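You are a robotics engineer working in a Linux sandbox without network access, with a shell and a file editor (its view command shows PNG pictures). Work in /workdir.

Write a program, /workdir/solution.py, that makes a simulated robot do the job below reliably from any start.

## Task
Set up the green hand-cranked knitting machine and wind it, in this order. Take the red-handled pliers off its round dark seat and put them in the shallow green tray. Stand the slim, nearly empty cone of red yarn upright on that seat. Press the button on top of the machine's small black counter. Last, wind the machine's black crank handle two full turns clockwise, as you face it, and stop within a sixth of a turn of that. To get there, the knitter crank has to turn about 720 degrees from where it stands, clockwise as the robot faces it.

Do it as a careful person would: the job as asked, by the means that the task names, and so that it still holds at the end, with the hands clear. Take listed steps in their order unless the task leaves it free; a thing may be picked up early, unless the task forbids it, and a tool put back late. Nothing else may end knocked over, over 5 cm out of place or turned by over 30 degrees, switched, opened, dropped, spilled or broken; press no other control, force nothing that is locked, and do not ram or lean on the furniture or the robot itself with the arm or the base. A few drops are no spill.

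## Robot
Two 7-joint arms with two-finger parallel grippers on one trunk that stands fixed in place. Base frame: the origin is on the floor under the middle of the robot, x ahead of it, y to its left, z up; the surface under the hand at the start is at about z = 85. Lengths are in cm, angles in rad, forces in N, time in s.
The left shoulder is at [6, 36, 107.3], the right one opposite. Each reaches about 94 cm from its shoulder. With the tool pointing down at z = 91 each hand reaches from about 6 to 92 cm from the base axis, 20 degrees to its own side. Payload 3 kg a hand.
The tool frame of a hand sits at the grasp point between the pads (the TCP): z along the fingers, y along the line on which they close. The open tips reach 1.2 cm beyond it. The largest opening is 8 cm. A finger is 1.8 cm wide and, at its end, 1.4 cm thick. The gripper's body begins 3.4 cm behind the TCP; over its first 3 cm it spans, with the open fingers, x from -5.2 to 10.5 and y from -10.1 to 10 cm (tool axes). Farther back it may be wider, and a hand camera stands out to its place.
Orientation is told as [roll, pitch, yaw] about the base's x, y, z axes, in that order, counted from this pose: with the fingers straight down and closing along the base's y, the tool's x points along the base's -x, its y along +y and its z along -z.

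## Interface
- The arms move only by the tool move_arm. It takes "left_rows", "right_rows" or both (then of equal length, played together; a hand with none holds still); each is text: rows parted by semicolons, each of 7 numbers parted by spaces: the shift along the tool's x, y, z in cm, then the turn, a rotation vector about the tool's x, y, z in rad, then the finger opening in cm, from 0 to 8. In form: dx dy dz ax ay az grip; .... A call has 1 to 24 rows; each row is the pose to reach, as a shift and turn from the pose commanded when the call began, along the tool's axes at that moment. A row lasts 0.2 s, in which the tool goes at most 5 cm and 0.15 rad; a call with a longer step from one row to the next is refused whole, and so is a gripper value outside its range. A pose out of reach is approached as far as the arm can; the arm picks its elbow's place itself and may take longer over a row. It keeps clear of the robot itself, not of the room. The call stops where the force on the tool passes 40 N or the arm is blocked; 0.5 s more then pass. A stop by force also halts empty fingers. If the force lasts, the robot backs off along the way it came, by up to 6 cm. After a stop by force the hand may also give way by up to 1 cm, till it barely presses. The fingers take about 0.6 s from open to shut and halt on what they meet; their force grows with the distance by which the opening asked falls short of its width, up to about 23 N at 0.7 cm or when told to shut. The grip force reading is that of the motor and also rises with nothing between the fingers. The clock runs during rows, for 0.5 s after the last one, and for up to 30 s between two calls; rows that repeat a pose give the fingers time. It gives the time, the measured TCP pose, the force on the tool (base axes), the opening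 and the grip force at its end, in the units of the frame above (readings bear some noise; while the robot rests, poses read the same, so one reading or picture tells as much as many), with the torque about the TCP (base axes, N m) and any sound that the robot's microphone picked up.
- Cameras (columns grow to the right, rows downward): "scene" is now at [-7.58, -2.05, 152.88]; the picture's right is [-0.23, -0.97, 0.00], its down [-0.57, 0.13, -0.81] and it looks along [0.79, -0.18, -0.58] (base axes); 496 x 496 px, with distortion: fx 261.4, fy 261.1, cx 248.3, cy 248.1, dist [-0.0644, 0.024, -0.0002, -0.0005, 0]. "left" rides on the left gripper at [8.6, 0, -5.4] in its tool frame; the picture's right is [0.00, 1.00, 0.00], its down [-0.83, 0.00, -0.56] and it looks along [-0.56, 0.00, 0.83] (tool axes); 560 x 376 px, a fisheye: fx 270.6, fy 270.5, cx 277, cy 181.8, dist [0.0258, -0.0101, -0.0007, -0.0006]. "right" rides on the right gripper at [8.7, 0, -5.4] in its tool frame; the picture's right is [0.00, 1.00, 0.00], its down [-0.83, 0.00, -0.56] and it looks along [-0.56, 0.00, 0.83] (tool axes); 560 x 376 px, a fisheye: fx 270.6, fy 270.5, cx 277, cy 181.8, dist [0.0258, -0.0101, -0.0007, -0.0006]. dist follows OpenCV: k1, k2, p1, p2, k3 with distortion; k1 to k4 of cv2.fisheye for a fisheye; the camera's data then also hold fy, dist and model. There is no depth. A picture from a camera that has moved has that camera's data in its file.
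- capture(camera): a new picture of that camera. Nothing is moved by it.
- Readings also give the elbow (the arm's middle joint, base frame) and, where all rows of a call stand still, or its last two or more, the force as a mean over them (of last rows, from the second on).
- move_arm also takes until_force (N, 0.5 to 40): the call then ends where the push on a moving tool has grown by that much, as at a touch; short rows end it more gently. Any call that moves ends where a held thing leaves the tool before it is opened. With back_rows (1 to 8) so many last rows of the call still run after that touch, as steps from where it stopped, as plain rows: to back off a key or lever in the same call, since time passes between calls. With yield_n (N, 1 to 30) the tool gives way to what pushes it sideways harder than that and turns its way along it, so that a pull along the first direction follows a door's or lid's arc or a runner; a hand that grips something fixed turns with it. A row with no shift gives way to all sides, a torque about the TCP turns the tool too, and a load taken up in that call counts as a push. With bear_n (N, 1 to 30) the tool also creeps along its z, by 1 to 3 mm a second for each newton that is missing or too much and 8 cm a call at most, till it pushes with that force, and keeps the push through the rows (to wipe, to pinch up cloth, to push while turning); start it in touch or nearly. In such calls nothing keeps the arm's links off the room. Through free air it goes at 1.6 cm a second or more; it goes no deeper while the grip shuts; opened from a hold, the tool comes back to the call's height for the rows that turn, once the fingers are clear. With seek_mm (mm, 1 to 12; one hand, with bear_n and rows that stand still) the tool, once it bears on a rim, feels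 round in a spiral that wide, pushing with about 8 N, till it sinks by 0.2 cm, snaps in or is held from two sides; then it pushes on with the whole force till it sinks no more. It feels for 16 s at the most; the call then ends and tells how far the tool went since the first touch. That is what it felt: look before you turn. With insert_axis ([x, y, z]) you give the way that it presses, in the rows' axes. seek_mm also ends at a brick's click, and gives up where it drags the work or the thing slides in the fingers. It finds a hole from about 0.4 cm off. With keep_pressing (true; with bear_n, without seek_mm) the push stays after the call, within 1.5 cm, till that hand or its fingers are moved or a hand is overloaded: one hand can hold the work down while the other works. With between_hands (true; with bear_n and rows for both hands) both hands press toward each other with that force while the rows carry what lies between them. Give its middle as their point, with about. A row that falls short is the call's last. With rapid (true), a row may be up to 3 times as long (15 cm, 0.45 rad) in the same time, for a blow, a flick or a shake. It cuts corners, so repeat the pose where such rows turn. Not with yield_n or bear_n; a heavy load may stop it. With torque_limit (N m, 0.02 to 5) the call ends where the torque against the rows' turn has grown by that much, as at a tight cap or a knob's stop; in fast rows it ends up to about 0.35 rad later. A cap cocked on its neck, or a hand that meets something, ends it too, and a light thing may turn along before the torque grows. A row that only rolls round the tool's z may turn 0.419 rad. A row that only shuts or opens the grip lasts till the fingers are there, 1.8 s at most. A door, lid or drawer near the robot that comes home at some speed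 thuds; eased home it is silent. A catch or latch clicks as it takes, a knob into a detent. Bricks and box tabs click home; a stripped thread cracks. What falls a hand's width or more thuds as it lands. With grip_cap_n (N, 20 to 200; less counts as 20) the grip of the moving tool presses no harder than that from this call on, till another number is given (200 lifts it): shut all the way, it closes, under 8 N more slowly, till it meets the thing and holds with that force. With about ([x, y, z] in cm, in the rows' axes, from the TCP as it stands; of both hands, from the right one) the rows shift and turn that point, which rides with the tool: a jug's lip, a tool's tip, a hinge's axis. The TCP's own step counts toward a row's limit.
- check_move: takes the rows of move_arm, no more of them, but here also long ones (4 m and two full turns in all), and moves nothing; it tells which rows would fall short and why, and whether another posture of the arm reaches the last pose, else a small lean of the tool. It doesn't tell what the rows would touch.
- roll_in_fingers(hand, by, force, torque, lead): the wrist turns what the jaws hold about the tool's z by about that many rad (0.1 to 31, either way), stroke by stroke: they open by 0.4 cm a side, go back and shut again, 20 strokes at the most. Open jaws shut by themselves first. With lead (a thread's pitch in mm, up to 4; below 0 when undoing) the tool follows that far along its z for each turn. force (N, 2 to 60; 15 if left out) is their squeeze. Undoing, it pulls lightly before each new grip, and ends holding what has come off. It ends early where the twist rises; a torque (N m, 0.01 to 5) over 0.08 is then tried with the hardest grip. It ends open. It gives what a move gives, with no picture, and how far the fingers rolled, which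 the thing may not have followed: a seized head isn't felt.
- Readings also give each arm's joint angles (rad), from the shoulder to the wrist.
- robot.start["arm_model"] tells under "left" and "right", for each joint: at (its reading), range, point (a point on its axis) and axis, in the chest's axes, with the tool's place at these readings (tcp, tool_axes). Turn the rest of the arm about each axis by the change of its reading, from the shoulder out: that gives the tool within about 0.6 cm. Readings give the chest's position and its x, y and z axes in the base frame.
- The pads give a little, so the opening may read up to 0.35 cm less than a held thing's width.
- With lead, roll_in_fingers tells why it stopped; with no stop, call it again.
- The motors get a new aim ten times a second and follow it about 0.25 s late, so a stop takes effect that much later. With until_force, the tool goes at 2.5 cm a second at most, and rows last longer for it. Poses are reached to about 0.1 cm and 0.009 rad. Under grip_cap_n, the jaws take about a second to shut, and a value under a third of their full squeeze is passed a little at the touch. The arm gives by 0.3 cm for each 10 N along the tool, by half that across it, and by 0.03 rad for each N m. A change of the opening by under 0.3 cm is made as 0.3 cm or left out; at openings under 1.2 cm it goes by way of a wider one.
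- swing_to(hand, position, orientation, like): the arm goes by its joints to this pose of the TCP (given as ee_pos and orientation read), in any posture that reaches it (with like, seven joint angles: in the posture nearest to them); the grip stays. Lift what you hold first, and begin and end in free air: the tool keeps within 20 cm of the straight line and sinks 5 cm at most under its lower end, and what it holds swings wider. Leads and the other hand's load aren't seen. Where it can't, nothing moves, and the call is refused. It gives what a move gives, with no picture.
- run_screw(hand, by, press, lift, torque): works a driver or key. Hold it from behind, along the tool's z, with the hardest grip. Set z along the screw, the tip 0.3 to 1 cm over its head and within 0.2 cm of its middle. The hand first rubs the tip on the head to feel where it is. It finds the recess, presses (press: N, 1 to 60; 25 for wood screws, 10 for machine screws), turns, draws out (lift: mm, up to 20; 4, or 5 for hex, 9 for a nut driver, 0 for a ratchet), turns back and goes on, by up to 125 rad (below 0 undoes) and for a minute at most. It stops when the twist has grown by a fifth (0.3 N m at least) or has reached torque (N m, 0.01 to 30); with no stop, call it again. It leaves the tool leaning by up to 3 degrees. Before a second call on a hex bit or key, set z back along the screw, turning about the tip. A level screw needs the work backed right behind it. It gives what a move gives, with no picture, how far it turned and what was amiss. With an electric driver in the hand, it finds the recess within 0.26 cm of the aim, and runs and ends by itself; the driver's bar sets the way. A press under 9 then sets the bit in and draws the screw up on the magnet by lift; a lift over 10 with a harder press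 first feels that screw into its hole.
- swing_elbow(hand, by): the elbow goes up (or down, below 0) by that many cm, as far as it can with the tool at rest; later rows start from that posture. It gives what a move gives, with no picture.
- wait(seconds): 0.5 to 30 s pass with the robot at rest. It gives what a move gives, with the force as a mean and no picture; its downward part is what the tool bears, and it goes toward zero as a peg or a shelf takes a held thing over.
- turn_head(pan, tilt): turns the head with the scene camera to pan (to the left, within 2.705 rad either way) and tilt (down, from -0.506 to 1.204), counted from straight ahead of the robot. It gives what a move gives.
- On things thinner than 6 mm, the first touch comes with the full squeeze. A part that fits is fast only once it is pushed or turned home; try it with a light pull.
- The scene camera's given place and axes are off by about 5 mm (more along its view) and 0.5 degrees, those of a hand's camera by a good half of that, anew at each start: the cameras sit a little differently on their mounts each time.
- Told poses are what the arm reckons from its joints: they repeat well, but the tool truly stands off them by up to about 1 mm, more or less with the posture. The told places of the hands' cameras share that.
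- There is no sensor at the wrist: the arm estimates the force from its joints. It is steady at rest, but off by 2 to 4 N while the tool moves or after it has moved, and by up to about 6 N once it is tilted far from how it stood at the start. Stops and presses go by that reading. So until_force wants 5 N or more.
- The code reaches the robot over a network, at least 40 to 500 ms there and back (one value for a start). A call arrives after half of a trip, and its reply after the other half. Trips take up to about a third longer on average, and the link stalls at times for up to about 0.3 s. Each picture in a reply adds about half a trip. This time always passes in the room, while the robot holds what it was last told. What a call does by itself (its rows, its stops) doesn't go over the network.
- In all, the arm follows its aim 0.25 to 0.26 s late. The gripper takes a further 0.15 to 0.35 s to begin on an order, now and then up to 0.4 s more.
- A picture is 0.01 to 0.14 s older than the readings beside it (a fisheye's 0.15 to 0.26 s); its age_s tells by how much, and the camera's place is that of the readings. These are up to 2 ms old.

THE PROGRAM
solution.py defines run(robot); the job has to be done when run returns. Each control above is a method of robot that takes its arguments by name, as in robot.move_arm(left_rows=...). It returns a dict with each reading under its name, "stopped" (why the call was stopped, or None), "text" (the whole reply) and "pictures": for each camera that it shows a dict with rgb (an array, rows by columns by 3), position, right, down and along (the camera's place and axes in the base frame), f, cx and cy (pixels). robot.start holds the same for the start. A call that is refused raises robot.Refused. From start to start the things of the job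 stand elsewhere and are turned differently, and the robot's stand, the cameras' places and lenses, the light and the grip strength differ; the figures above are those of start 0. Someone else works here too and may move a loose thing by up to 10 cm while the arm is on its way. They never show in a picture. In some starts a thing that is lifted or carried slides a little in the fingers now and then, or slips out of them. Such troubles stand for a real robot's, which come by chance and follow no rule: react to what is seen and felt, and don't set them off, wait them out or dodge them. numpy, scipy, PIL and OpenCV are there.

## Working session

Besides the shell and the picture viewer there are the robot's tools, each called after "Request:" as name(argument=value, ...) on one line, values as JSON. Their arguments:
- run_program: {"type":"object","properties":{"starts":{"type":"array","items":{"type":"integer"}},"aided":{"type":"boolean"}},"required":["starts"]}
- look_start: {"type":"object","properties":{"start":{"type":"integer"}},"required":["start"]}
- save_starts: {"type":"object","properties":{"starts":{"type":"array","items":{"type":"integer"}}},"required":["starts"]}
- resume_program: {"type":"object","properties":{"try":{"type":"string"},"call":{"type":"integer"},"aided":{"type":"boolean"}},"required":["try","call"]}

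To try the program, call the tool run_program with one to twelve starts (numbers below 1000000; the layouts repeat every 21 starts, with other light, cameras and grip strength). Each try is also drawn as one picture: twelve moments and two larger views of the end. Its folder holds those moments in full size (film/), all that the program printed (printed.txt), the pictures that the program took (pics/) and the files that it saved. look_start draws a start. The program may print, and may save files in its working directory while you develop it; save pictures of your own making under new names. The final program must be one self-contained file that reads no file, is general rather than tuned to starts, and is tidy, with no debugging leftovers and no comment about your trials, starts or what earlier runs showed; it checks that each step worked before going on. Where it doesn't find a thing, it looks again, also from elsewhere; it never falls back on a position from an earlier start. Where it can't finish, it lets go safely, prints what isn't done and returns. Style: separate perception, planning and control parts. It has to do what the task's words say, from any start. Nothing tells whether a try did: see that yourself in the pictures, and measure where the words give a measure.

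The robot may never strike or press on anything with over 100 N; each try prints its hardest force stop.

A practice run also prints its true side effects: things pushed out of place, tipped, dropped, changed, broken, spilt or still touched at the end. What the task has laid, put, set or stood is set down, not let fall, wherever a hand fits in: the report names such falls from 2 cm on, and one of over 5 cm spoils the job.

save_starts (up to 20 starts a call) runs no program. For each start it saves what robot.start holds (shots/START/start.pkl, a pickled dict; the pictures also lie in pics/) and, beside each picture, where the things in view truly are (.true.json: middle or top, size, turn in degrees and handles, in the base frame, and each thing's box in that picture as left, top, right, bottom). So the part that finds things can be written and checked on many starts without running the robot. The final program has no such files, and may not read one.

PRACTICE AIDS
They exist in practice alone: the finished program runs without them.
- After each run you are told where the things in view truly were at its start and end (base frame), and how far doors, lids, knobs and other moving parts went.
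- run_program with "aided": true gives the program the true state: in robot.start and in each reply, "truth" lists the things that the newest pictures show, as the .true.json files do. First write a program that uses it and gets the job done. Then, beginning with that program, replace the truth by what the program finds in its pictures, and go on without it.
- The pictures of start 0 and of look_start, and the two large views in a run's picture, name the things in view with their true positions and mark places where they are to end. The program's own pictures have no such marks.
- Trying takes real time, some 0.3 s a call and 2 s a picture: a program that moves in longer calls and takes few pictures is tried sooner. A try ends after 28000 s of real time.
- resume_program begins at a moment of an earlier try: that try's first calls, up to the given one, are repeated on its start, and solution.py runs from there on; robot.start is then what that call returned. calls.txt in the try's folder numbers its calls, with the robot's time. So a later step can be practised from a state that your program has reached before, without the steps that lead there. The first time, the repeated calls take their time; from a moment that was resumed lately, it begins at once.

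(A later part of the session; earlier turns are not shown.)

View /tmp/show.png

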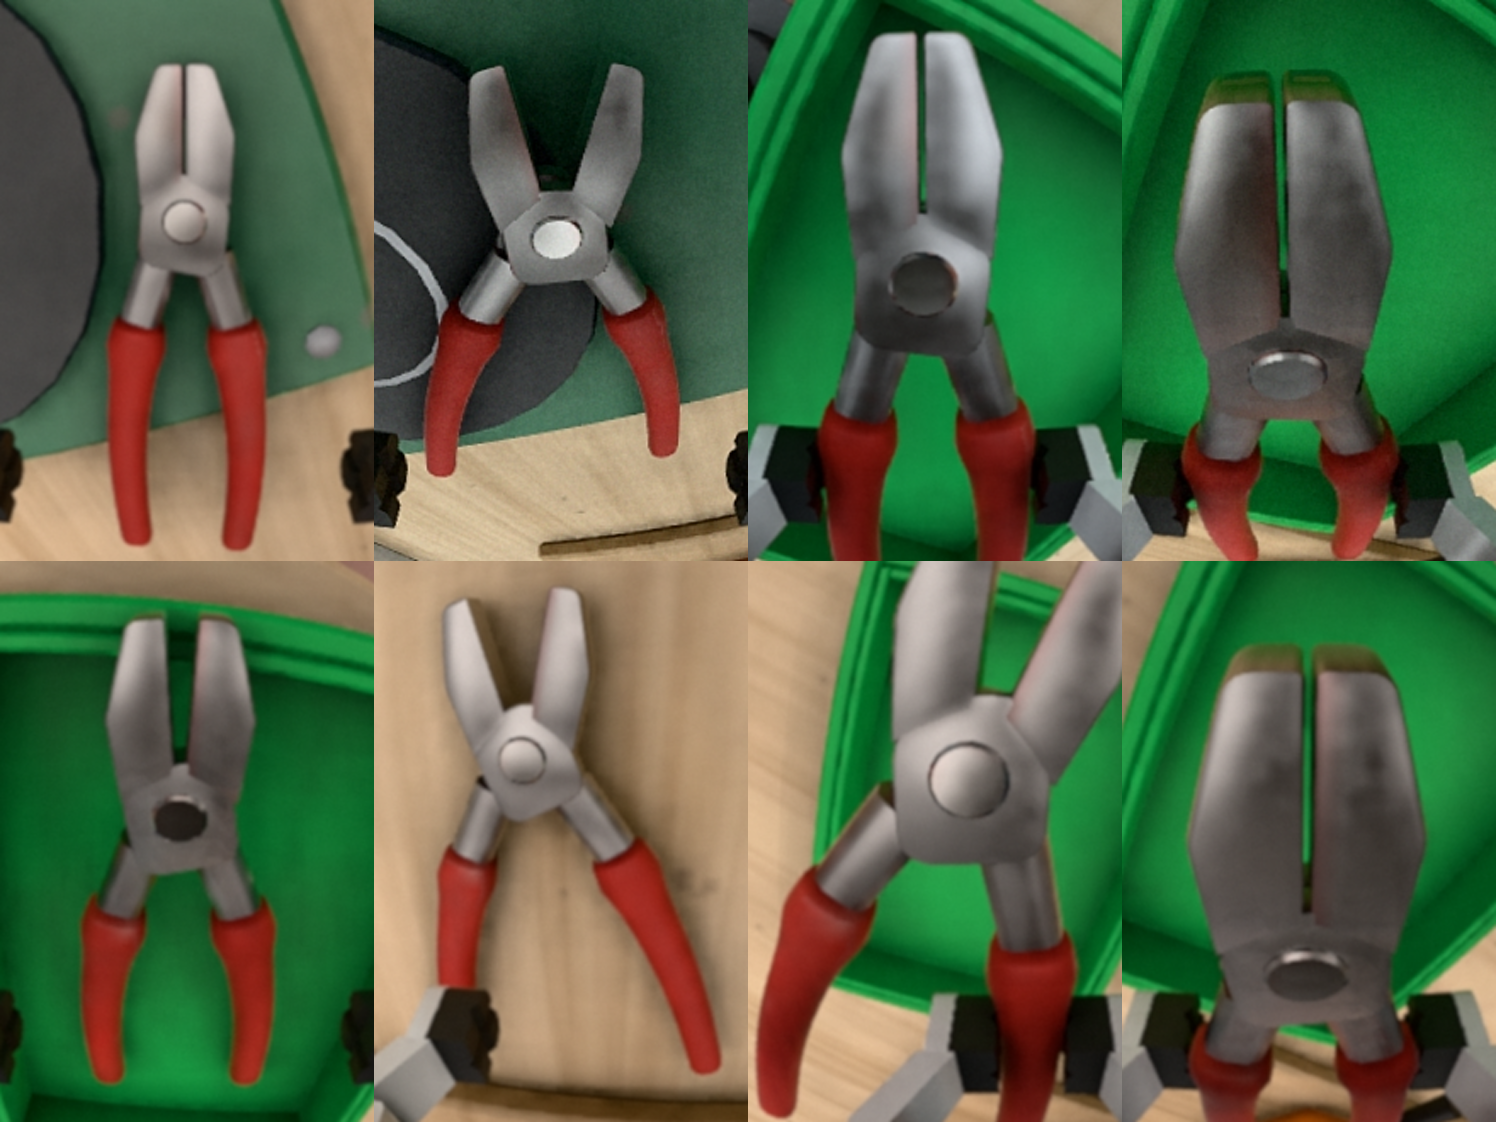

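```bash
cd /workdir && wc -l src/*.py && cat src/c_plan.py
```

```text
   223 src/a_geometry.py
   506 src/b_percept.py
   830 src/c_plan.py
   159 src/d_control.py
   433 src/e_job.py
  2151 total
# =============================================================================
# Planning: arm kinematics, clearances, and the moves of each step
# =============================================================================

@dataclass
class Scene:
    """What is known of the bench."""
    machine: Pose = None
    tray: Pose = None
    cone: Pose = None
    pliers: Pose = None
    spread: float = 0.0  # of the pliers' handles
    crank: float = 0.0
    snags: tuple = ()    # spheres where the fingers have met something unforeseen


UPPER_ARM, FOREARM, WRIST = np.array([(8.25, 0, 31.6), (-8.25, 0, 38.4), (-8.8, 0, 20.7)])
PARKED = np.array([-0.55, -0.7, 0.0, 2.2, 0.0, 1.64, 0.0])
JOINT_COST = np.array([1.0, 1.0, 0.8, 0.7, 0.6, 0.5, 0.25])
WORK_SPACE = np.array([(6.0, -92.0, 60.0), (130.0, 92.0, 175.0)])  # that the hands do not leave
CAMERA_PLACE = np.array([8.6, 0.0, -5.4])
FINGER_REACH, OPEN = 1.2, 8.0

# Spheres that cover the arm, by link and in its axes, and the gripper, in the tool's axes.
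LINK_SPHERES = {
    2: np.vstack([beads((0, 0, 10), (0, 0, 22), 2, 7.0), beads((8.25, -5, 31.6), (8.25, 5, 31.6), 2, 7.0)]),
    3: beads((-8.25, 0, 9), (-8.25, 0, 21), 3, 6.8),
    4: np.vstack([beads((0, y, -11), (0, y, 0), 3, 5.0) for y in (-7.5, 7.5)] + [(0, 0, 0, 6.0)]),
}
HAND_SPHERES = np.vstack(
    [beads((x, -9.2, -4.3), (x, 9.2, -4.3), 9, 0.9) for x in (-1.2, 1.2)]
    + [beads((0, -8, z), (0, 8, z), 6, 2.4) for z in (-6.0, -9.5)]
    + [beads((0, -6.5, -12.3), (0, 6.5, -12.3), 2, 2.6), beads((0, 0, -13), (0, 0, -25), 4, 5.0),
       beads((-4.8, -1.1, -4.9), (-4.8, 1.1, -4.9), 3, 0.6), (-4.0, 0, -6.8, 1.8),
       (9.0, 0, -6.4, 2.1), (5.5, 0, -8.0, 1.6)])


def finger_spheres(gap):
    shape = [(x, y, 0.85, 0.35) for x in (-0.55, 0.55) for y in (0.35, 1.05)]
    shape += [(0, 0.9, -0.6, 0.9), (0, 1.5, -2.4, 1.1)]
    return np.array([(x, side * (gap / 2 + y), z, r) for x, y, z, r in shape for side in (-1, 1)])


def carried(spheres, places, axes):
    """Spheres given in a moving frame, at each of its places and axes."""
    centres = places[..., None, :] + spheres[:, :3] @ np.swapaxes(axes, -1, -2)
    return np.concatenate([centres, np.broadcast_to(spheres[:, 3:], centres.shape[:-1] + (1,))], -1)


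def along(path, spheres):
    return carried(spheres, np.array([pose.p for pose in path]), np.array([pose.R for pose in path]))


def gap_between(these, those):
    return (cdist(these[:, :3], those[:, :3]) - these[:, 3:] - those[:, 3]).min()


def line(start, end, step=2.5, turn_step=0.11):
    """Evenly spaced poses after start, up to end."""
    twist = rotvec(start.R.T @ end.R)
    count = int(max(1, np.ceil(start.distance(end) / step), np.ceil(np.linalg.norm(twist) / turn_step)))
    return [Pose(start.p + t * (end.p - start.p), start.R @ rotation(t * twist))
            for t in np.arange(1, count + 1) / count]


class Arm:
    """Kinematics of one arm; joint angles may come as arrays of postures."""

    def __init__(self, hand, model, chest):
        self.hand, self.sign = hand, np.sign(model["axis"][0][2])
        self.shoulder = np.array(chest) + model["point"][0]
        self.low, self.high = np.array(model["range"]).T

    def links(self, q):
        """Place and axes of each link; the last is the tool."""
        place, axes, links = np.broadcast_to(self.shoulder, q.shape[:-1] + (3,)), np.eye(3), []
        for joint, offset in enumerate((None, None, None, UPPER_ARM, FOREARM, None, WRIST)):
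            if offset is not None:
                place = place + axes @ offset
            axes = axes @ (turn(1, q[..., joint]) if joint % 2 else turn(2, self.sign * q[..., joint]))
            links.append((place, axes))
        return links

    def tool(self, q):
        return Pose(*self.links(q)[-1])

    def spheres(self, q, extra=None):
        """Spheres that cover the arm, and those given in the tool's axes."""
        links = self.links(q)
        parts = [carried(spheres, *links[i]) for i, spheres in LINK_SPHERES.items()]
        return np.concatenate(parts + ([] if extra is None else [carried(extra, *links[-1])]), -2)

    def slack(self, q):
        """How far the nearest joint is from its limit, or the elbow from being stretched."""
        return np.minimum(np.minimum(q - self.low, self.high - q).min(-1), q[..., 3] - 0.5)

    def postures(self, pose, spacing=0.06):
        """All postures that reach a pose, one set for each of a row of angles of the last joint."""
        q7 = np.arange(self.low[6], self.high[6], spacing)
        hand = pose.R @ turn(2, -self.sign * q7)
        reach = pose.p - hand @ WRIST - self.shoulder
        upper, fore = np.linalg.norm(UPPER_ARM), np.linalg.norm(FOREARM)
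        bend = ((reach ** 2).sum(1) - upper ** 2 - fore ** 2) / (2 * upper * fore)
        q4 = np.arccos(UPPER_ARM @ FOREARM / upper / fore) + np.arccos(np.clip(bend, -1, 1))
        in_fore, in_hand = turn(1, -q4) @ UPPER_ARM + FOREARM, np.einsum("nji,nj->ni", hand, reach)
        pitch = in_fore[:, 2] / np.hypot(in_hand[:, 0], in_hand[:, 2])
        found = []
        for wrist, flip in itertools.product((1, -1), repeat=2):
            q6 = wrist * np.arccos(np.clip(pitch, -1, 1)) - np.arctan2(in_hand[:, 0], in_hand[:, 2])
            roll = bearing(in_fore.T) - bearing(np.einsum("nij,nj->in", turn(1, q6), in_hand))
            m = hand @ turn(1, -q6) @ turn(2, -roll) @ turn(1, -q4)
            q = np.column_stack([self.sign * np.arctan2(flip * m[:, 1, 2], flip * m[:, 0, 2]),
                                 flip * np.arccos(np.clip(m[:, 2, 2], -1, 1)),
                                 self.sign * np.arctan2(flip * m[:, 2, 1], -flip * m[:, 2, 0]),
                                 q4, self.sign * roll, q6, q7])
            middle = (self.low + self.high) / 2
            q = wrap(q - middle) + middle
            found.append(q[(np.abs(bend) < 1) & (np.abs(pitch) < 1) & (self.slack(q) > 0.1)])
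        return np.vstack(found)

    def follow(self, q, path):
        """The postures through which the arm goes along a path, and for which starts it keeps up."""
        trail, good = [q], np.ones(len(q), bool)
        for pose in path:
            for _ in range(3):
                links = self.links(q)
                place, axes = links[-1]
                hinges = [m[..., 1] if i % 2 else self.sign * m[..., 2] for i, (_, m) in enumerate(links)]
                hinges, levers = np.stack(hinges, -1), np.stack([place - p for p, _ in links], -1)
                jacobian = np.concatenate([np.cross(hinges, levers, axis=1) / 100, hinges], 1)
                error = np.hstack([(pose.p - place) / 100, np.cross(axes, pose.R[None], axis=1).sum(-1) / 2])
                square = jacobian @ np.swapaxes(jacobian, 1, 2) + 1e-5 * np.eye(6)
                q = q + (np.swapaxes(jacobian, 1, 2) @ np.linalg.solve(square, error[..., None]))[..., 0]
            good &= (np.abs(error).max(1) < 0.003) & (self.slack(q) > 0.08) & (np.abs(q - trail[-1]).max(1) < 0.4)
            trail.append(q)
            if not good.any():
                break
        return np.array(trail), good


def aimed(heading, tilt, camera_over):
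    """Tool axes tilted from straight down toward a heading, the fingers closing level."""
    return turn(2, heading) @ turn(1, -tilt) @ FINGERS_DOWN @ turn(2, np.pi * camera_over)


def resting(axes, point, level, gap=OPEN):
    """The tool pose whose open fingertips stand about a point, just above a surface."""
    tips = carried(finger_spheres(gap), np.zeros(3), axes)
    x, y, _ = point - 0.7 * axes[:, 2]
    return Pose((x, y, level + 0.2 - (tips[:, 2] - tips[:, 3]).min()), axes)


@dataclass(frozen=True)
class Grip:
    """A way to take a thing. The poses are the tool's, in the thing's own axes."""
    reach: Pose        # where the open fingers go
    hold: Pose         # once they are shut, which may settle the thing between them
    opening: float     # to come with
    release: float     # opening that lets go
    width: float       # of what lies between the shut pads
    shape: np.ndarray  # spheres that cover the held thing, in its own axes
    sag: float = 0.0   # by which it may hang lower than that

    @property
    def rakes(self):
        """Whether the fingers come shut and only draw the thing along."""
        return self.opening == 0

    @property
    def stroke(self):
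        """Spheres that cover the fingers on their way from open to shut, in the tool's axes."""
        return np.vstack([finger_spheres(gap) for gap in np.linspace(self.opening, self.width, 4)])

    @property
    def load(self):
        """The held thing's spheres in the tool's axes."""
        return np.column_stack([self.hold.local(self.shape[:, :3]), self.shape[:, 3]])


class Cargo:
    """A thing to be carried."""
    name: str
    heights: tuple  # over the seat, at which it may be carried
    leeway: float   # by which the hand may stop short of a grip

    def stations(self, tool):
        """The poses at which the hand stops to look on its way to a grip, far ones first."""
        raise NotImplementedError

    def grips(self, scene):
        """(cost, grip) pairs for carrying it."""
        raise NotImplementedError

    def pinches(self, scene, shoulder):
        """(cost, grip) pairs that are good enough for shifting it."""
        raise NotImplementedError

    def pulls(self, scene):
        """Lengths by which it may be shifted."""
        raise NotImplementedError

    def propped(self, scene):
        """Whether it rests on something that it has to be lifted off."""
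        return False

    def better_shifted(self, scene, attempt):
        """Whether to shift it first, where it offers only grips in which it may sag."""
        return attempt == 0

    def righting(self, scene):
        """The turn to give it while it is shifted."""
        return np.eye(3)

    def hardship(self, pose, scene, shoulder, room):
        """How hard it is to take at a pose."""
        raise NotImplementedError

    def goals(self, scene, grip):
        """(cost, pose) pairs at which it is in its place."""
        raise NotImplementedError

    def arrived(self, scene):
        raise NotImplementedError

    def approach(self, tool, step=2.0):
        stops = [*self.stations(tool), tool]
        return stops[:1] + [pose for a, b in zip(stops, stops[1:]) for pose in line(a, b, step)]


class Pliers(Cargo):
    name, heights, leeway = "pliers", (3.0, 5.0, 9.0, 18.0), 0.6
    HANDLES = np.array([(x, side * y, z) for x, y, z, _ in PLIERS_HANDLE for side in (1, -1)])
    # Where they can be gripped, best first: cost, x, and the halves that lie between the pads.
    SITES = ((0.0, 0.2, (1, -1)), (2.0, -2.0, (1, -1)), (4.0, -4.0, (1, -1)),
             *((cost, x, (side,)) for cost, x in ((4.5, -1.0), (5.0, -3.0), (6.5, -5.5)) for side in (1, -1)))
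    # Where they can be pinched to shift them: cost, x, the most skew, the opening to come with.
    PINCHES = ((0.0, 4.8, 0.95, OPEN), (0.8, 5.8, 0.95, OPEN), (1.0, 5.4, 0.25, 4.6),
               (0.0, -0.3, 0.4, OPEN), (0.0, -4.5, 0.35, OPEN), (0.2, -6.5, 0.38, OPEN))
    # Propped up, they are best lifted by the jaws: that holds both halves however they roll in the fingers.
    PROPPED_PINCHES = ((0.0, 6.5, 0.3, OPEN), (1.0, 6.5, 0.2, 4.6), (6.0, -0.3, 0.2, OPEN), (6.0, -4.5, 0.2, OPEN))
    # What the fingers and the hand need beside them for the best grip.
    ELBOW_ROOM = np.array([(0, side * y, z, r) for y, z, r in ((4, 1.7, 0), (8.5, 8, 2.5)) for side in (1, -1)])
    # Points over the ground that they may cover once they are let go and settle.
    FOOTPRINT = np.array(list(itertools.product(np.linspace(-11, 11, 9), np.linspace(-6, 6, 5), [3.0], [0.0])))

    def stations(self, tool):
        return [tool.backed(way).moved(way * Z) for way in (6.0, 2.0)]

    def pulls(self, scene):
        return (22, 17, 13, 9) if self.propped(scene) else (7, 4)

    def propped(self, scene):
        return not is_level(scene.pliers)

    def better_shifted(self, scene, attempt):
        """Propped pliers hardly are: pinched at one end, they may hook what they lie on with the other."""
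        return attempt % 4 == 3 if self.propped(scene) else attempt % 4 < 3

    @staticmethod
    def section(x, side, spread):
        """The sphere that covers one half at some place along it."""
        if x > PLIERS_HEAD[0][0]:
            radius = np.interp(x, *zip(*PLIERS_HEAD)) / 2
            y = -radius
        else:
            xs, ys, _, radii = np.array(PLIERS_HANDLE[::-1]).T
            y, radius = np.interp(x, xs, ys), np.interp(x, xs, radii)
        return np.array([*pliers_half(side, spread)((x, side * y, 0)), radius])

    def shape(self, spread):
        places = [*np.linspace(-8.05, 0.9, 10), *np.linspace(2.3, 8.2, 8)]
        return np.array([self.section(x, side, spread) for x in places for side in (1, -1)])

    def grips(self, scene):
        """From above, across both halves, which shuts the pliers, or across one handle."""
        pliers = scene.pliers
        unrolled = turn(2, pliers.yaw) @ turn(1, -np.arcsin(pliers.R[2, 0]))
        for site_cost, x, sides in self.SITES:
            shuts = len(sides) == 2
            spread = 0.0 if shuts else scene.spread
            lying, held = (np.array([self.section(x, side, s) for side in sides]) for s in (scene.spread, spread))
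            span, width = (np.ptp(spheres[:, 1]) + 2 * spheres[0, 3] for spheres in (lying, held))
            site, contacts, shape = held[:, :3].mean(0), pliers(lying[:, :3]), self.shape(spread)
            frame = Pose((*contacts.mean(0)[:2], contacts[:, 2].min()), unrolled) * Pose(-site)
            depths, sag = [PLIERS_RISE], 2.0 * (abs(x) > 1) if shuts else 6.0
            if self.propped(scene):
                depths, sag = (1.8, 1.3, 0.9, 0.5), min(4 + 2 * abs(x) + 2 * (not shuts), 12)
                if shuts:  # between the pads, leaning pliers tend to roll on edge
                    site_cost += 14 * max(abs(pliers.R[2, 1]) - 0.2, 0) + 0.8 * abs(x)
            openings = [opening for opening in (span + 3.2, span + 1.3) if opening < OPEN + 2]
            for depth, opening, pitch, roll, over in itertools.product(
                    depths, np.minimum(openings, OPEN), np.radians(np.arange(-36, 37, 6)),
                    np.radians([0, -4, 4]), (True, False)):
                hold = resting(turn(0, roll) @ aimed(0, pitch, over), site, -depth, opening)
                cost = 2.5 * abs(pitch) + 20 * abs(roll) + 0.8 * (opening < span + 2) + 1.5 * (depths[0] - depth) ** 2
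                yield site_cost + cost, Grip(pliers.inverse() * frame * hold, hold, opening,
                                             min(opening, width + 1.5), width, shape, sag)

    def pinches(self, scene, shoulder):
        """Also askew and far from their middle; the fingers turn the pliers as they shut."""
< truncated lines 308-583 >
...ow + 0.15, self.arm.high - 0.15)))
            options += sorted(batch, key=lambda v: (np.abs(np.diff([start, *v, goal], axis=0)) @ JOINT_COST).sum())
        for vias in options:
            stops = [start, *vias, goal]
            if (margin(np.array(stops))[1:-1] > wanted).all() and all(free(a, b) for a, b in zip(stops, stops[1:])):
                return stops[1:]
        return None

    def viewpoints(self, target, distance):
        """(cost, posture) pairs from which the hand's camera has a free view of a point, best first."""
        room, found = self.room(), []
        for side, slant, over in itertools.product((0, -0.6, 0.6, -1.3, 1.3), (0.2, 0.45, 0.7, 0.95), (True, False)):
            sight = turn(2, self.outward(target) + side) @ turn(1, -slant) @ -Z
            axes = aimed(self.outward(target) + side, slant + (0.72 if over else -0.72), over)
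            eye = target - distance * sight
            pose = Pose(eye - axes @ CAMERA_PLACE, axes)
            if (self.hand_fits(room, [pose], OPEN, 5, 5)
                    and room.clearance(beads(eye, target - 11 * sight, 8, 3.5)) > 0
                    and (start := self.best_start(room, [pose]))):
                found.append((start[0] + 1.5 * slant + 0.4 * abs(side), start[1]))
        return sorted(found, key=lambda option: option[0])

    def visit(self, cargo, tool, gap, room, spare=0.05):
        """Cost and posture for coming at a tool pose from its standoff, or None."""
        path = cargo.approach(tool)
        if not len(self.arm.postures(tool)) or not self.hand_fits(room, path, gap, fingers=spare):
            return None
        return self.best_start(room, path)

    def carries(self, cargo, grip, start, end):
        """Ways to carry a thing from one tool pose to another, low and short ones first.

        Each is three legs: up, across, down. Ways that pass the standing cone closely come last.
        """
        room, cone = self.room(cargo.name), self.scene.cone
        load = np.vstack([grip.load, finger_spheres(grip.release)])
        rising = start.R @ end.R.T @ Z
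        righting = unit(np.cross(rising, Z)) * np.arccos(np.clip(rising[2], -1, 1))
        spin = rotvec(end.R @ (rotation(righting) @ start.R).T)[2]
        middle = (start.p + end.p) / 2
        inward = unit((self.arm.shoulder - middle) * (1, 1, 0))
        vias = [middle] + [middle + reach * turn(2, angle) @ inward
                           for reach in (8, 16, 26) for angle in np.arange(0, 6.2, np.pi / 4)]
        options = []
        for via, angle in itertools.product(vias, (spin, spin - np.copysign(2 * np.pi, spin))):
            if abs(angle) > 4.4:
                continue
            length = np.linalg.norm(via - start.p) + np.linalg.norm(end.p - via)
            shares = np.linspace(0, 1, int(max(length / 2.0, (abs(angle) + np.linalg.norm(righting)) / 0.09)) + 2)
            axes = turn(2, shares * angle) @ rotation(shares[:, None] * righting) @ start.R
            bend = (0, np.clip(np.linalg.norm(via - start.p) / max(length, 1e-3), 0.01, 0.99), 1)
            places = np.column_stack([np.interp(shares, bend, c) for c in zip(start.p, via, end.p)])
            hanging = carried(load, np.zeros_like(places), axes)
            places[:, 2] = room.floor + SEAT_TOP + grip.sag - (hanging[..., 2] - hanging[..., 3]).min(1)
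            swept = carried(np.vstack([load, HAND_SPHERES]), places, axes)
            berth = np.inf if cargo is CONE else np.hypot(*(swept[..., :2] - cone(8 * Z)[:2]).T).min()
            options += [(length + 6 * height + 10 * abs(angle) + 4 * np.clip(10 - berth, 0, 5),
                         places + height * Z, axes) for height in cargo.heights]
        for _, places, axes in sorted(options, key=lambda option: option[0]):
            if (room.clearance(carried(load, places, axes)).min() < 1.0
                    or room.clearance(carried(HAND_SPHERES, places, axes)).min() < 1.5):
                continue
            across = [Pose(p, R) for p, R in zip(places, axes)]
            up, down = line(start, across[0], 1.5), line(across[-1], end, 1.5)
            if room.clearance(along(up + down, HAND_SPHERES)).min() > 0.2:
                yield up, across[1:], down

    def landings(self, cargo, grip, start):
        """(cost, tool pose, posture) in which a grip can set a thing down at one of its goals, best first."""
        room, found = self.room(cargo.name), []
        for cost, goal in cargo.goals(self.scene, grip):
            tool = goal * grip.hold
            if visit := self.visit(cargo, tool, grip.release, room):
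                found.append((cost + visit[0] + 0.3 * start.angle(tool), tool, visit[1]))
        return sorted(found, key=lambda landing: landing[0])

    def picks(self, cargo, spare, count=25):
        """The best (cost, posture, grip) for taking a thing; room beside the fingers counts."""
        pose, room, free_room, found = getattr(self.scene, cargo.name), self.room(), self.room(cargo.name), []
        costs, grips = zip(*cargo.grips(self.scene))
        fingers = np.vstack([along([pose * grip.reach], finger_spheres(grip.opening)) for grip in grips])
        costs = np.array(costs) + 8 * np.maximum(0.75 - room.clearance(fingers + (0, 0, 0.6, 0)), 0)
        costs[room.clearance(fingers) < spare] = np.inf
        for i in np.argsort(costs):
            if np.isinf(costs[i]) or (len(found) >= count and costs[i] > min(pick[0] for pick in found)):
                break
            grip, tool = grips[i], pose * grips[i].reach
            if (free_room.clearance(along([tool], grip.stroke))[0] > spare
                    and (visit := self.visit(cargo, tool, grip.opening, room, spare))):
                found.append((costs[i] + visit[0], visit[1], grip))
        return sorted(found, key=lambda pick: pick[0])[:count]

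    def transfer(self, cargo, spare=0.05):
        """The best pick from which a thing can be brought to a goal: (cost, posture, grip), or None.

        The fingers keep some room to spare; with less than none they may brush what lies beside it.
        """
        pose, free_room = getattr(self.scene, cargo.name), self.room(cargo.name)
        by_swing, tries = None, 0
        for cost, posture, grip in self.picks(cargo, spare):
            tool = pose * grip.reach
            for end_cost, end, _ in self.landings(cargo, grip, tool)[:4]:
                by_swing = by_swing or (cost + end_cost + 5, posture, grip)
                for up, across, down in itertools.islice(self.carries(cargo, grip, tool, end), 0, 12, 4):
                    if start := self.best_start(free_room, cargo.approach(tool) + up + across + down):
                        return cost + end_cost, start[1], grip
                    tries += 1
            if tries > 40:
                break
        return by_swing

    def delivery(self, cargo, grip, start):
        """The way from the present pose to a goal with the thing in hand, as its three legs, or None."""
        for _, end, _ in self.landings(cargo, grip, start)[:8]:
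            for up, across, down in itertools.islice(self.carries(cargo, grip, start, end), 16):
                if self.can_follow(up + across + down, cargo.name):
                    return up, across, down
        return None

    def shift(self, cargo):
        """Move a thing to where it can be picked: (cost, posture, grip, path in the tool's axes), or None.

        It is slid there, unless it is propped up on something; then it is lifted.
        """
        pose, room, free_room = getattr(self.scene, cargo.name), self.room(), self.room(cargo.name)
        pinches = cargo.pinches(self.scene, self.arm.shoulder)
        for cost, grip in sorted(pinches, key=lambda option: option[0] + self.variety * self.random.random()):
            pinch, load = pose * grip.reach, grip.load
            play = gap_between(replace(grip, hold=grip.reach).load, finger_spheres(grip.opening))
            if (gap_between(load, HAND_SPHERES) < 0.15 or (play < 0.3 and not grip.rakes)
                    or not self.hand_fits(room, [pinch], grip.opening)
                    or free_room.clearance(along([pinch], grip.stroke))[0] < 0 or not len(self.arm.postures(pinch))):
                continue
            approach = cargo.approach(pinch, 1.0)
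            if not self.hand_fits(room, approach, grip.opening) or not self.best_start(free_room, approach):
                continue
            lift = (TRAY_RIM + 1.5 + grip.sag) * cargo.propped(self.scene) * Z
            for end in self.shift_ends(cargo, pinch, grip, free_room):
                up = line(pinch, pinch.moved(lift), 1.0) if lift.any() else []
                way = up + line(pinch.moved(lift), end.moved(lift), 1.0, 0.06)
                whole = [pinch, *way, end.moved(0.4 * lift)]
                gaps = free_room.clearance(along(whole, load) + (0, 0, 1.5, 0.5))
                if (gaps.min() > min(gaps[0] - 0.1, 0.3) and self.hand_fits(free_room, whole, grip.opening)
                        and (start := self.best_start(free_room, approach + way))):
                    return cost + start[0], start[1], grip, [pinch.inverse() * pose for pose in way]
        return None

    def shift_ends(self, cargo, pinch, grip, room):
        """Tool poses that leave a pinched thing clearly easier to take, and well on the bench, best first."""
        def hardship(tool):
            pose = tool * grip.hold.inverse()
            overhang = FRONT_STRIP_X - self.scene.machine.local(pose(grip.shape[:, :3]))[:, 0].min()
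            return cargo.hardship(pose, self.scene, self.arm.shoulder, room) + 0.5 * max(overhang, 0)

        if grip.rakes:
            ends, bar = [pinch.moved(-pull * turn(2, bearing(pinch.R[:, 2]) + swerve) @ X)
                         for pull in (12.5, 10, 7, 4) for swerve in (0, -0.25, 0.25, -0.5, 0.5)], np.inf
        else:
            axes, bar = cargo.righting(self.scene) @ pinch.R, hardship(pinch) - 1
            ends = [Pose(pinch.p - pull * turn(2, self.outward(pinch.p) + swerve) @ X, turn(2, twist) @ axes)
                    for pull in cargo.pulls(self.scene) for swerve in np.arange(-3, 3.1, 0.5)
                    for twist in (0, 0.35, -0.35, 0.7, -0.7)]
        options = [(hardship(end) + 0.5 * end.angle(pinch), end) for end in ends]
        return [end for cost, end in sorted(options, key=lambda option: option[0]) if cost < bar][:40]

    def press(self, button):
        """The shut fingers over the button: (cost, posture, pose with their tip on it), or None."""
        room, options = self.room("button"), []
        for heading, pitch, over in itertools.product(np.arange(-3, 3.2, 0.5), (0, 0.15, 0.3, 0.45), (True, False)):
            axes = aimed(self.outward(button) + heading, pitch, over)
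            low_edge = -np.sign(axes[2, 0]) * min(4 * pitch, 0.7)
            tool = Pose(button - axes @ (low_edge, 0, FINGER_REACH), axes)
            path = [tool.moved(9 * Z), *line(tool.moved(9 * Z), tool)]
            spare = room.clearance(along(path, HAND_SPHERES)).min()
            if spare > 1.5 and (start := self.best_start(room, path)):
                options.append((start[0] + 4 * pitch + 0.5 * max(3.5 - spare, 0), start[1], tool))
        return min(options, key=lambda option: option[0], default=None)

    def winding(self, angle, span):
        """How to hold the hand for winding on from an angle: (cost, posture, fork), or None."""
        room, options = self.room("crank"), []
        holds = [(3 * abs(droop - 0.3) + 3 * abs(swivel), droop, swivel)
                 for droop in (0.2, 0.35, 0.5, 0.62) for swivel in (0, -0.2, 0.2, -0.4, 0.4)]
        for cost, droop, swivel in sorted(holds):
            if options and min(option[0] for option in options) < cost + 1.5:
                break
            fork = Fork(self.scene.machine, droop, swivel)
            path = [fork.waiting(angle), *fork.entry(angle)]
            for start, end in fork.strokes(angle, angle + span):
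                path += fork.reset(path[-1], start, end) + fork.stroke(start, end)
            path += fork.exit(path[-1])
            if self.hand_fits(room, path, Fork.GAP, 1.3, 1.3) and (start := self.best_start(room, path)):
                options.append((cost + start[0], start[1], fork))
        return min(options, key=lambda option: option[0], default=None)


@dataclass(frozen=True)
class Fork:
    """The open fingers round the crank's handle.

    The handle does not spin on its pin, so it is held loosely and the hand rolls with it, one pad
    always pushing square on. Twice a turn, with the handle at one side, the hand rolls back.
    """
    machine: Pose
    droop: float
    swivel: float
    GAP, DEPTH = 6.0, 1.7

    def at(self, angle, roll=0.0):
        """The tool centred on the handle."""
        axes = aimed(self.swivel, np.pi / 2 - self.droop, True) @ turn(2, roll)
        return self.machine * Pose(handle_point(angle, HANDLE_END + self.DEPTH), axes)

    def pushing(self, angle, roll):
        """The tool with its trailing pad against the handle."""
        tool = self.at(angle, roll)
        ahead = tool.R[:, 1] * np.sign(tool.R[:, 1] @ self.machine.R @ (0, np.cos(angle), np.sin(angle)))
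        slope = ahead @ self.machine.R[:, 0]
        upright_share = np.sqrt(1 - slope ** 2)
        bulk = max(self.DEPTH * slope + HANDLE_RADIUS * upright_share,
                   (HANDLE_RADIUS - FINGER_REACH * slope) / upright_share)
        return tool.moved((self.GAP / 2 - bulk) * ahead)

    def waiting(self, angle):
        return self.at(angle).moved(self.machine.R @ (-5.5, 0, 3))

    def entry(self, angle):
        return line(self.waiting(angle), self.at(angle), 1.0)

    def exit(self, tool):
        angle = crank_angle(self.machine.local(tool.p))
        return line(tool, self.at(angle)) + line(self.at(angle), self.waiting(angle))

    @staticmethod
    def strokes(angle, goal):
        sides = np.pi * (np.arange(np.floor(angle / np.pi), goal / np.pi + 1) + 0.5)
        stops = [angle, *sides[(sides > angle + 0.4) & (sides < goal - 0.4)], goal]
        return list(zip(stops, stops[1:]))

    @staticmethod
    def level_angle(start, end):
        """The angle of a stroke at which the camera is on top."""
        return np.pi * np.round((start + end) / 2 / np.pi)

    def reset(self, tool, start, end):
        """Roll back round the resting handle, to where a stroke begins."""
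        level, ready = self.at(start), self.at(start, start - self.level_angle(start, end))
        return line(tool, level, turn_step=0.13) + line(level, ready, turn_step=0.13)

    def stroke(self, start, end):
        """Push the handle from one angle to another, then centre the fingers on it again."""
        level = self.level_angle(start, end)
        angles = np.linspace(start, end, int((end - start) / 0.11) + 2)
        path = [self.pushing(angle, angle - level) for angle in (start, *angles, end)]
        return path + line(path[-1], self.at(end, end - level), 1.0)
```

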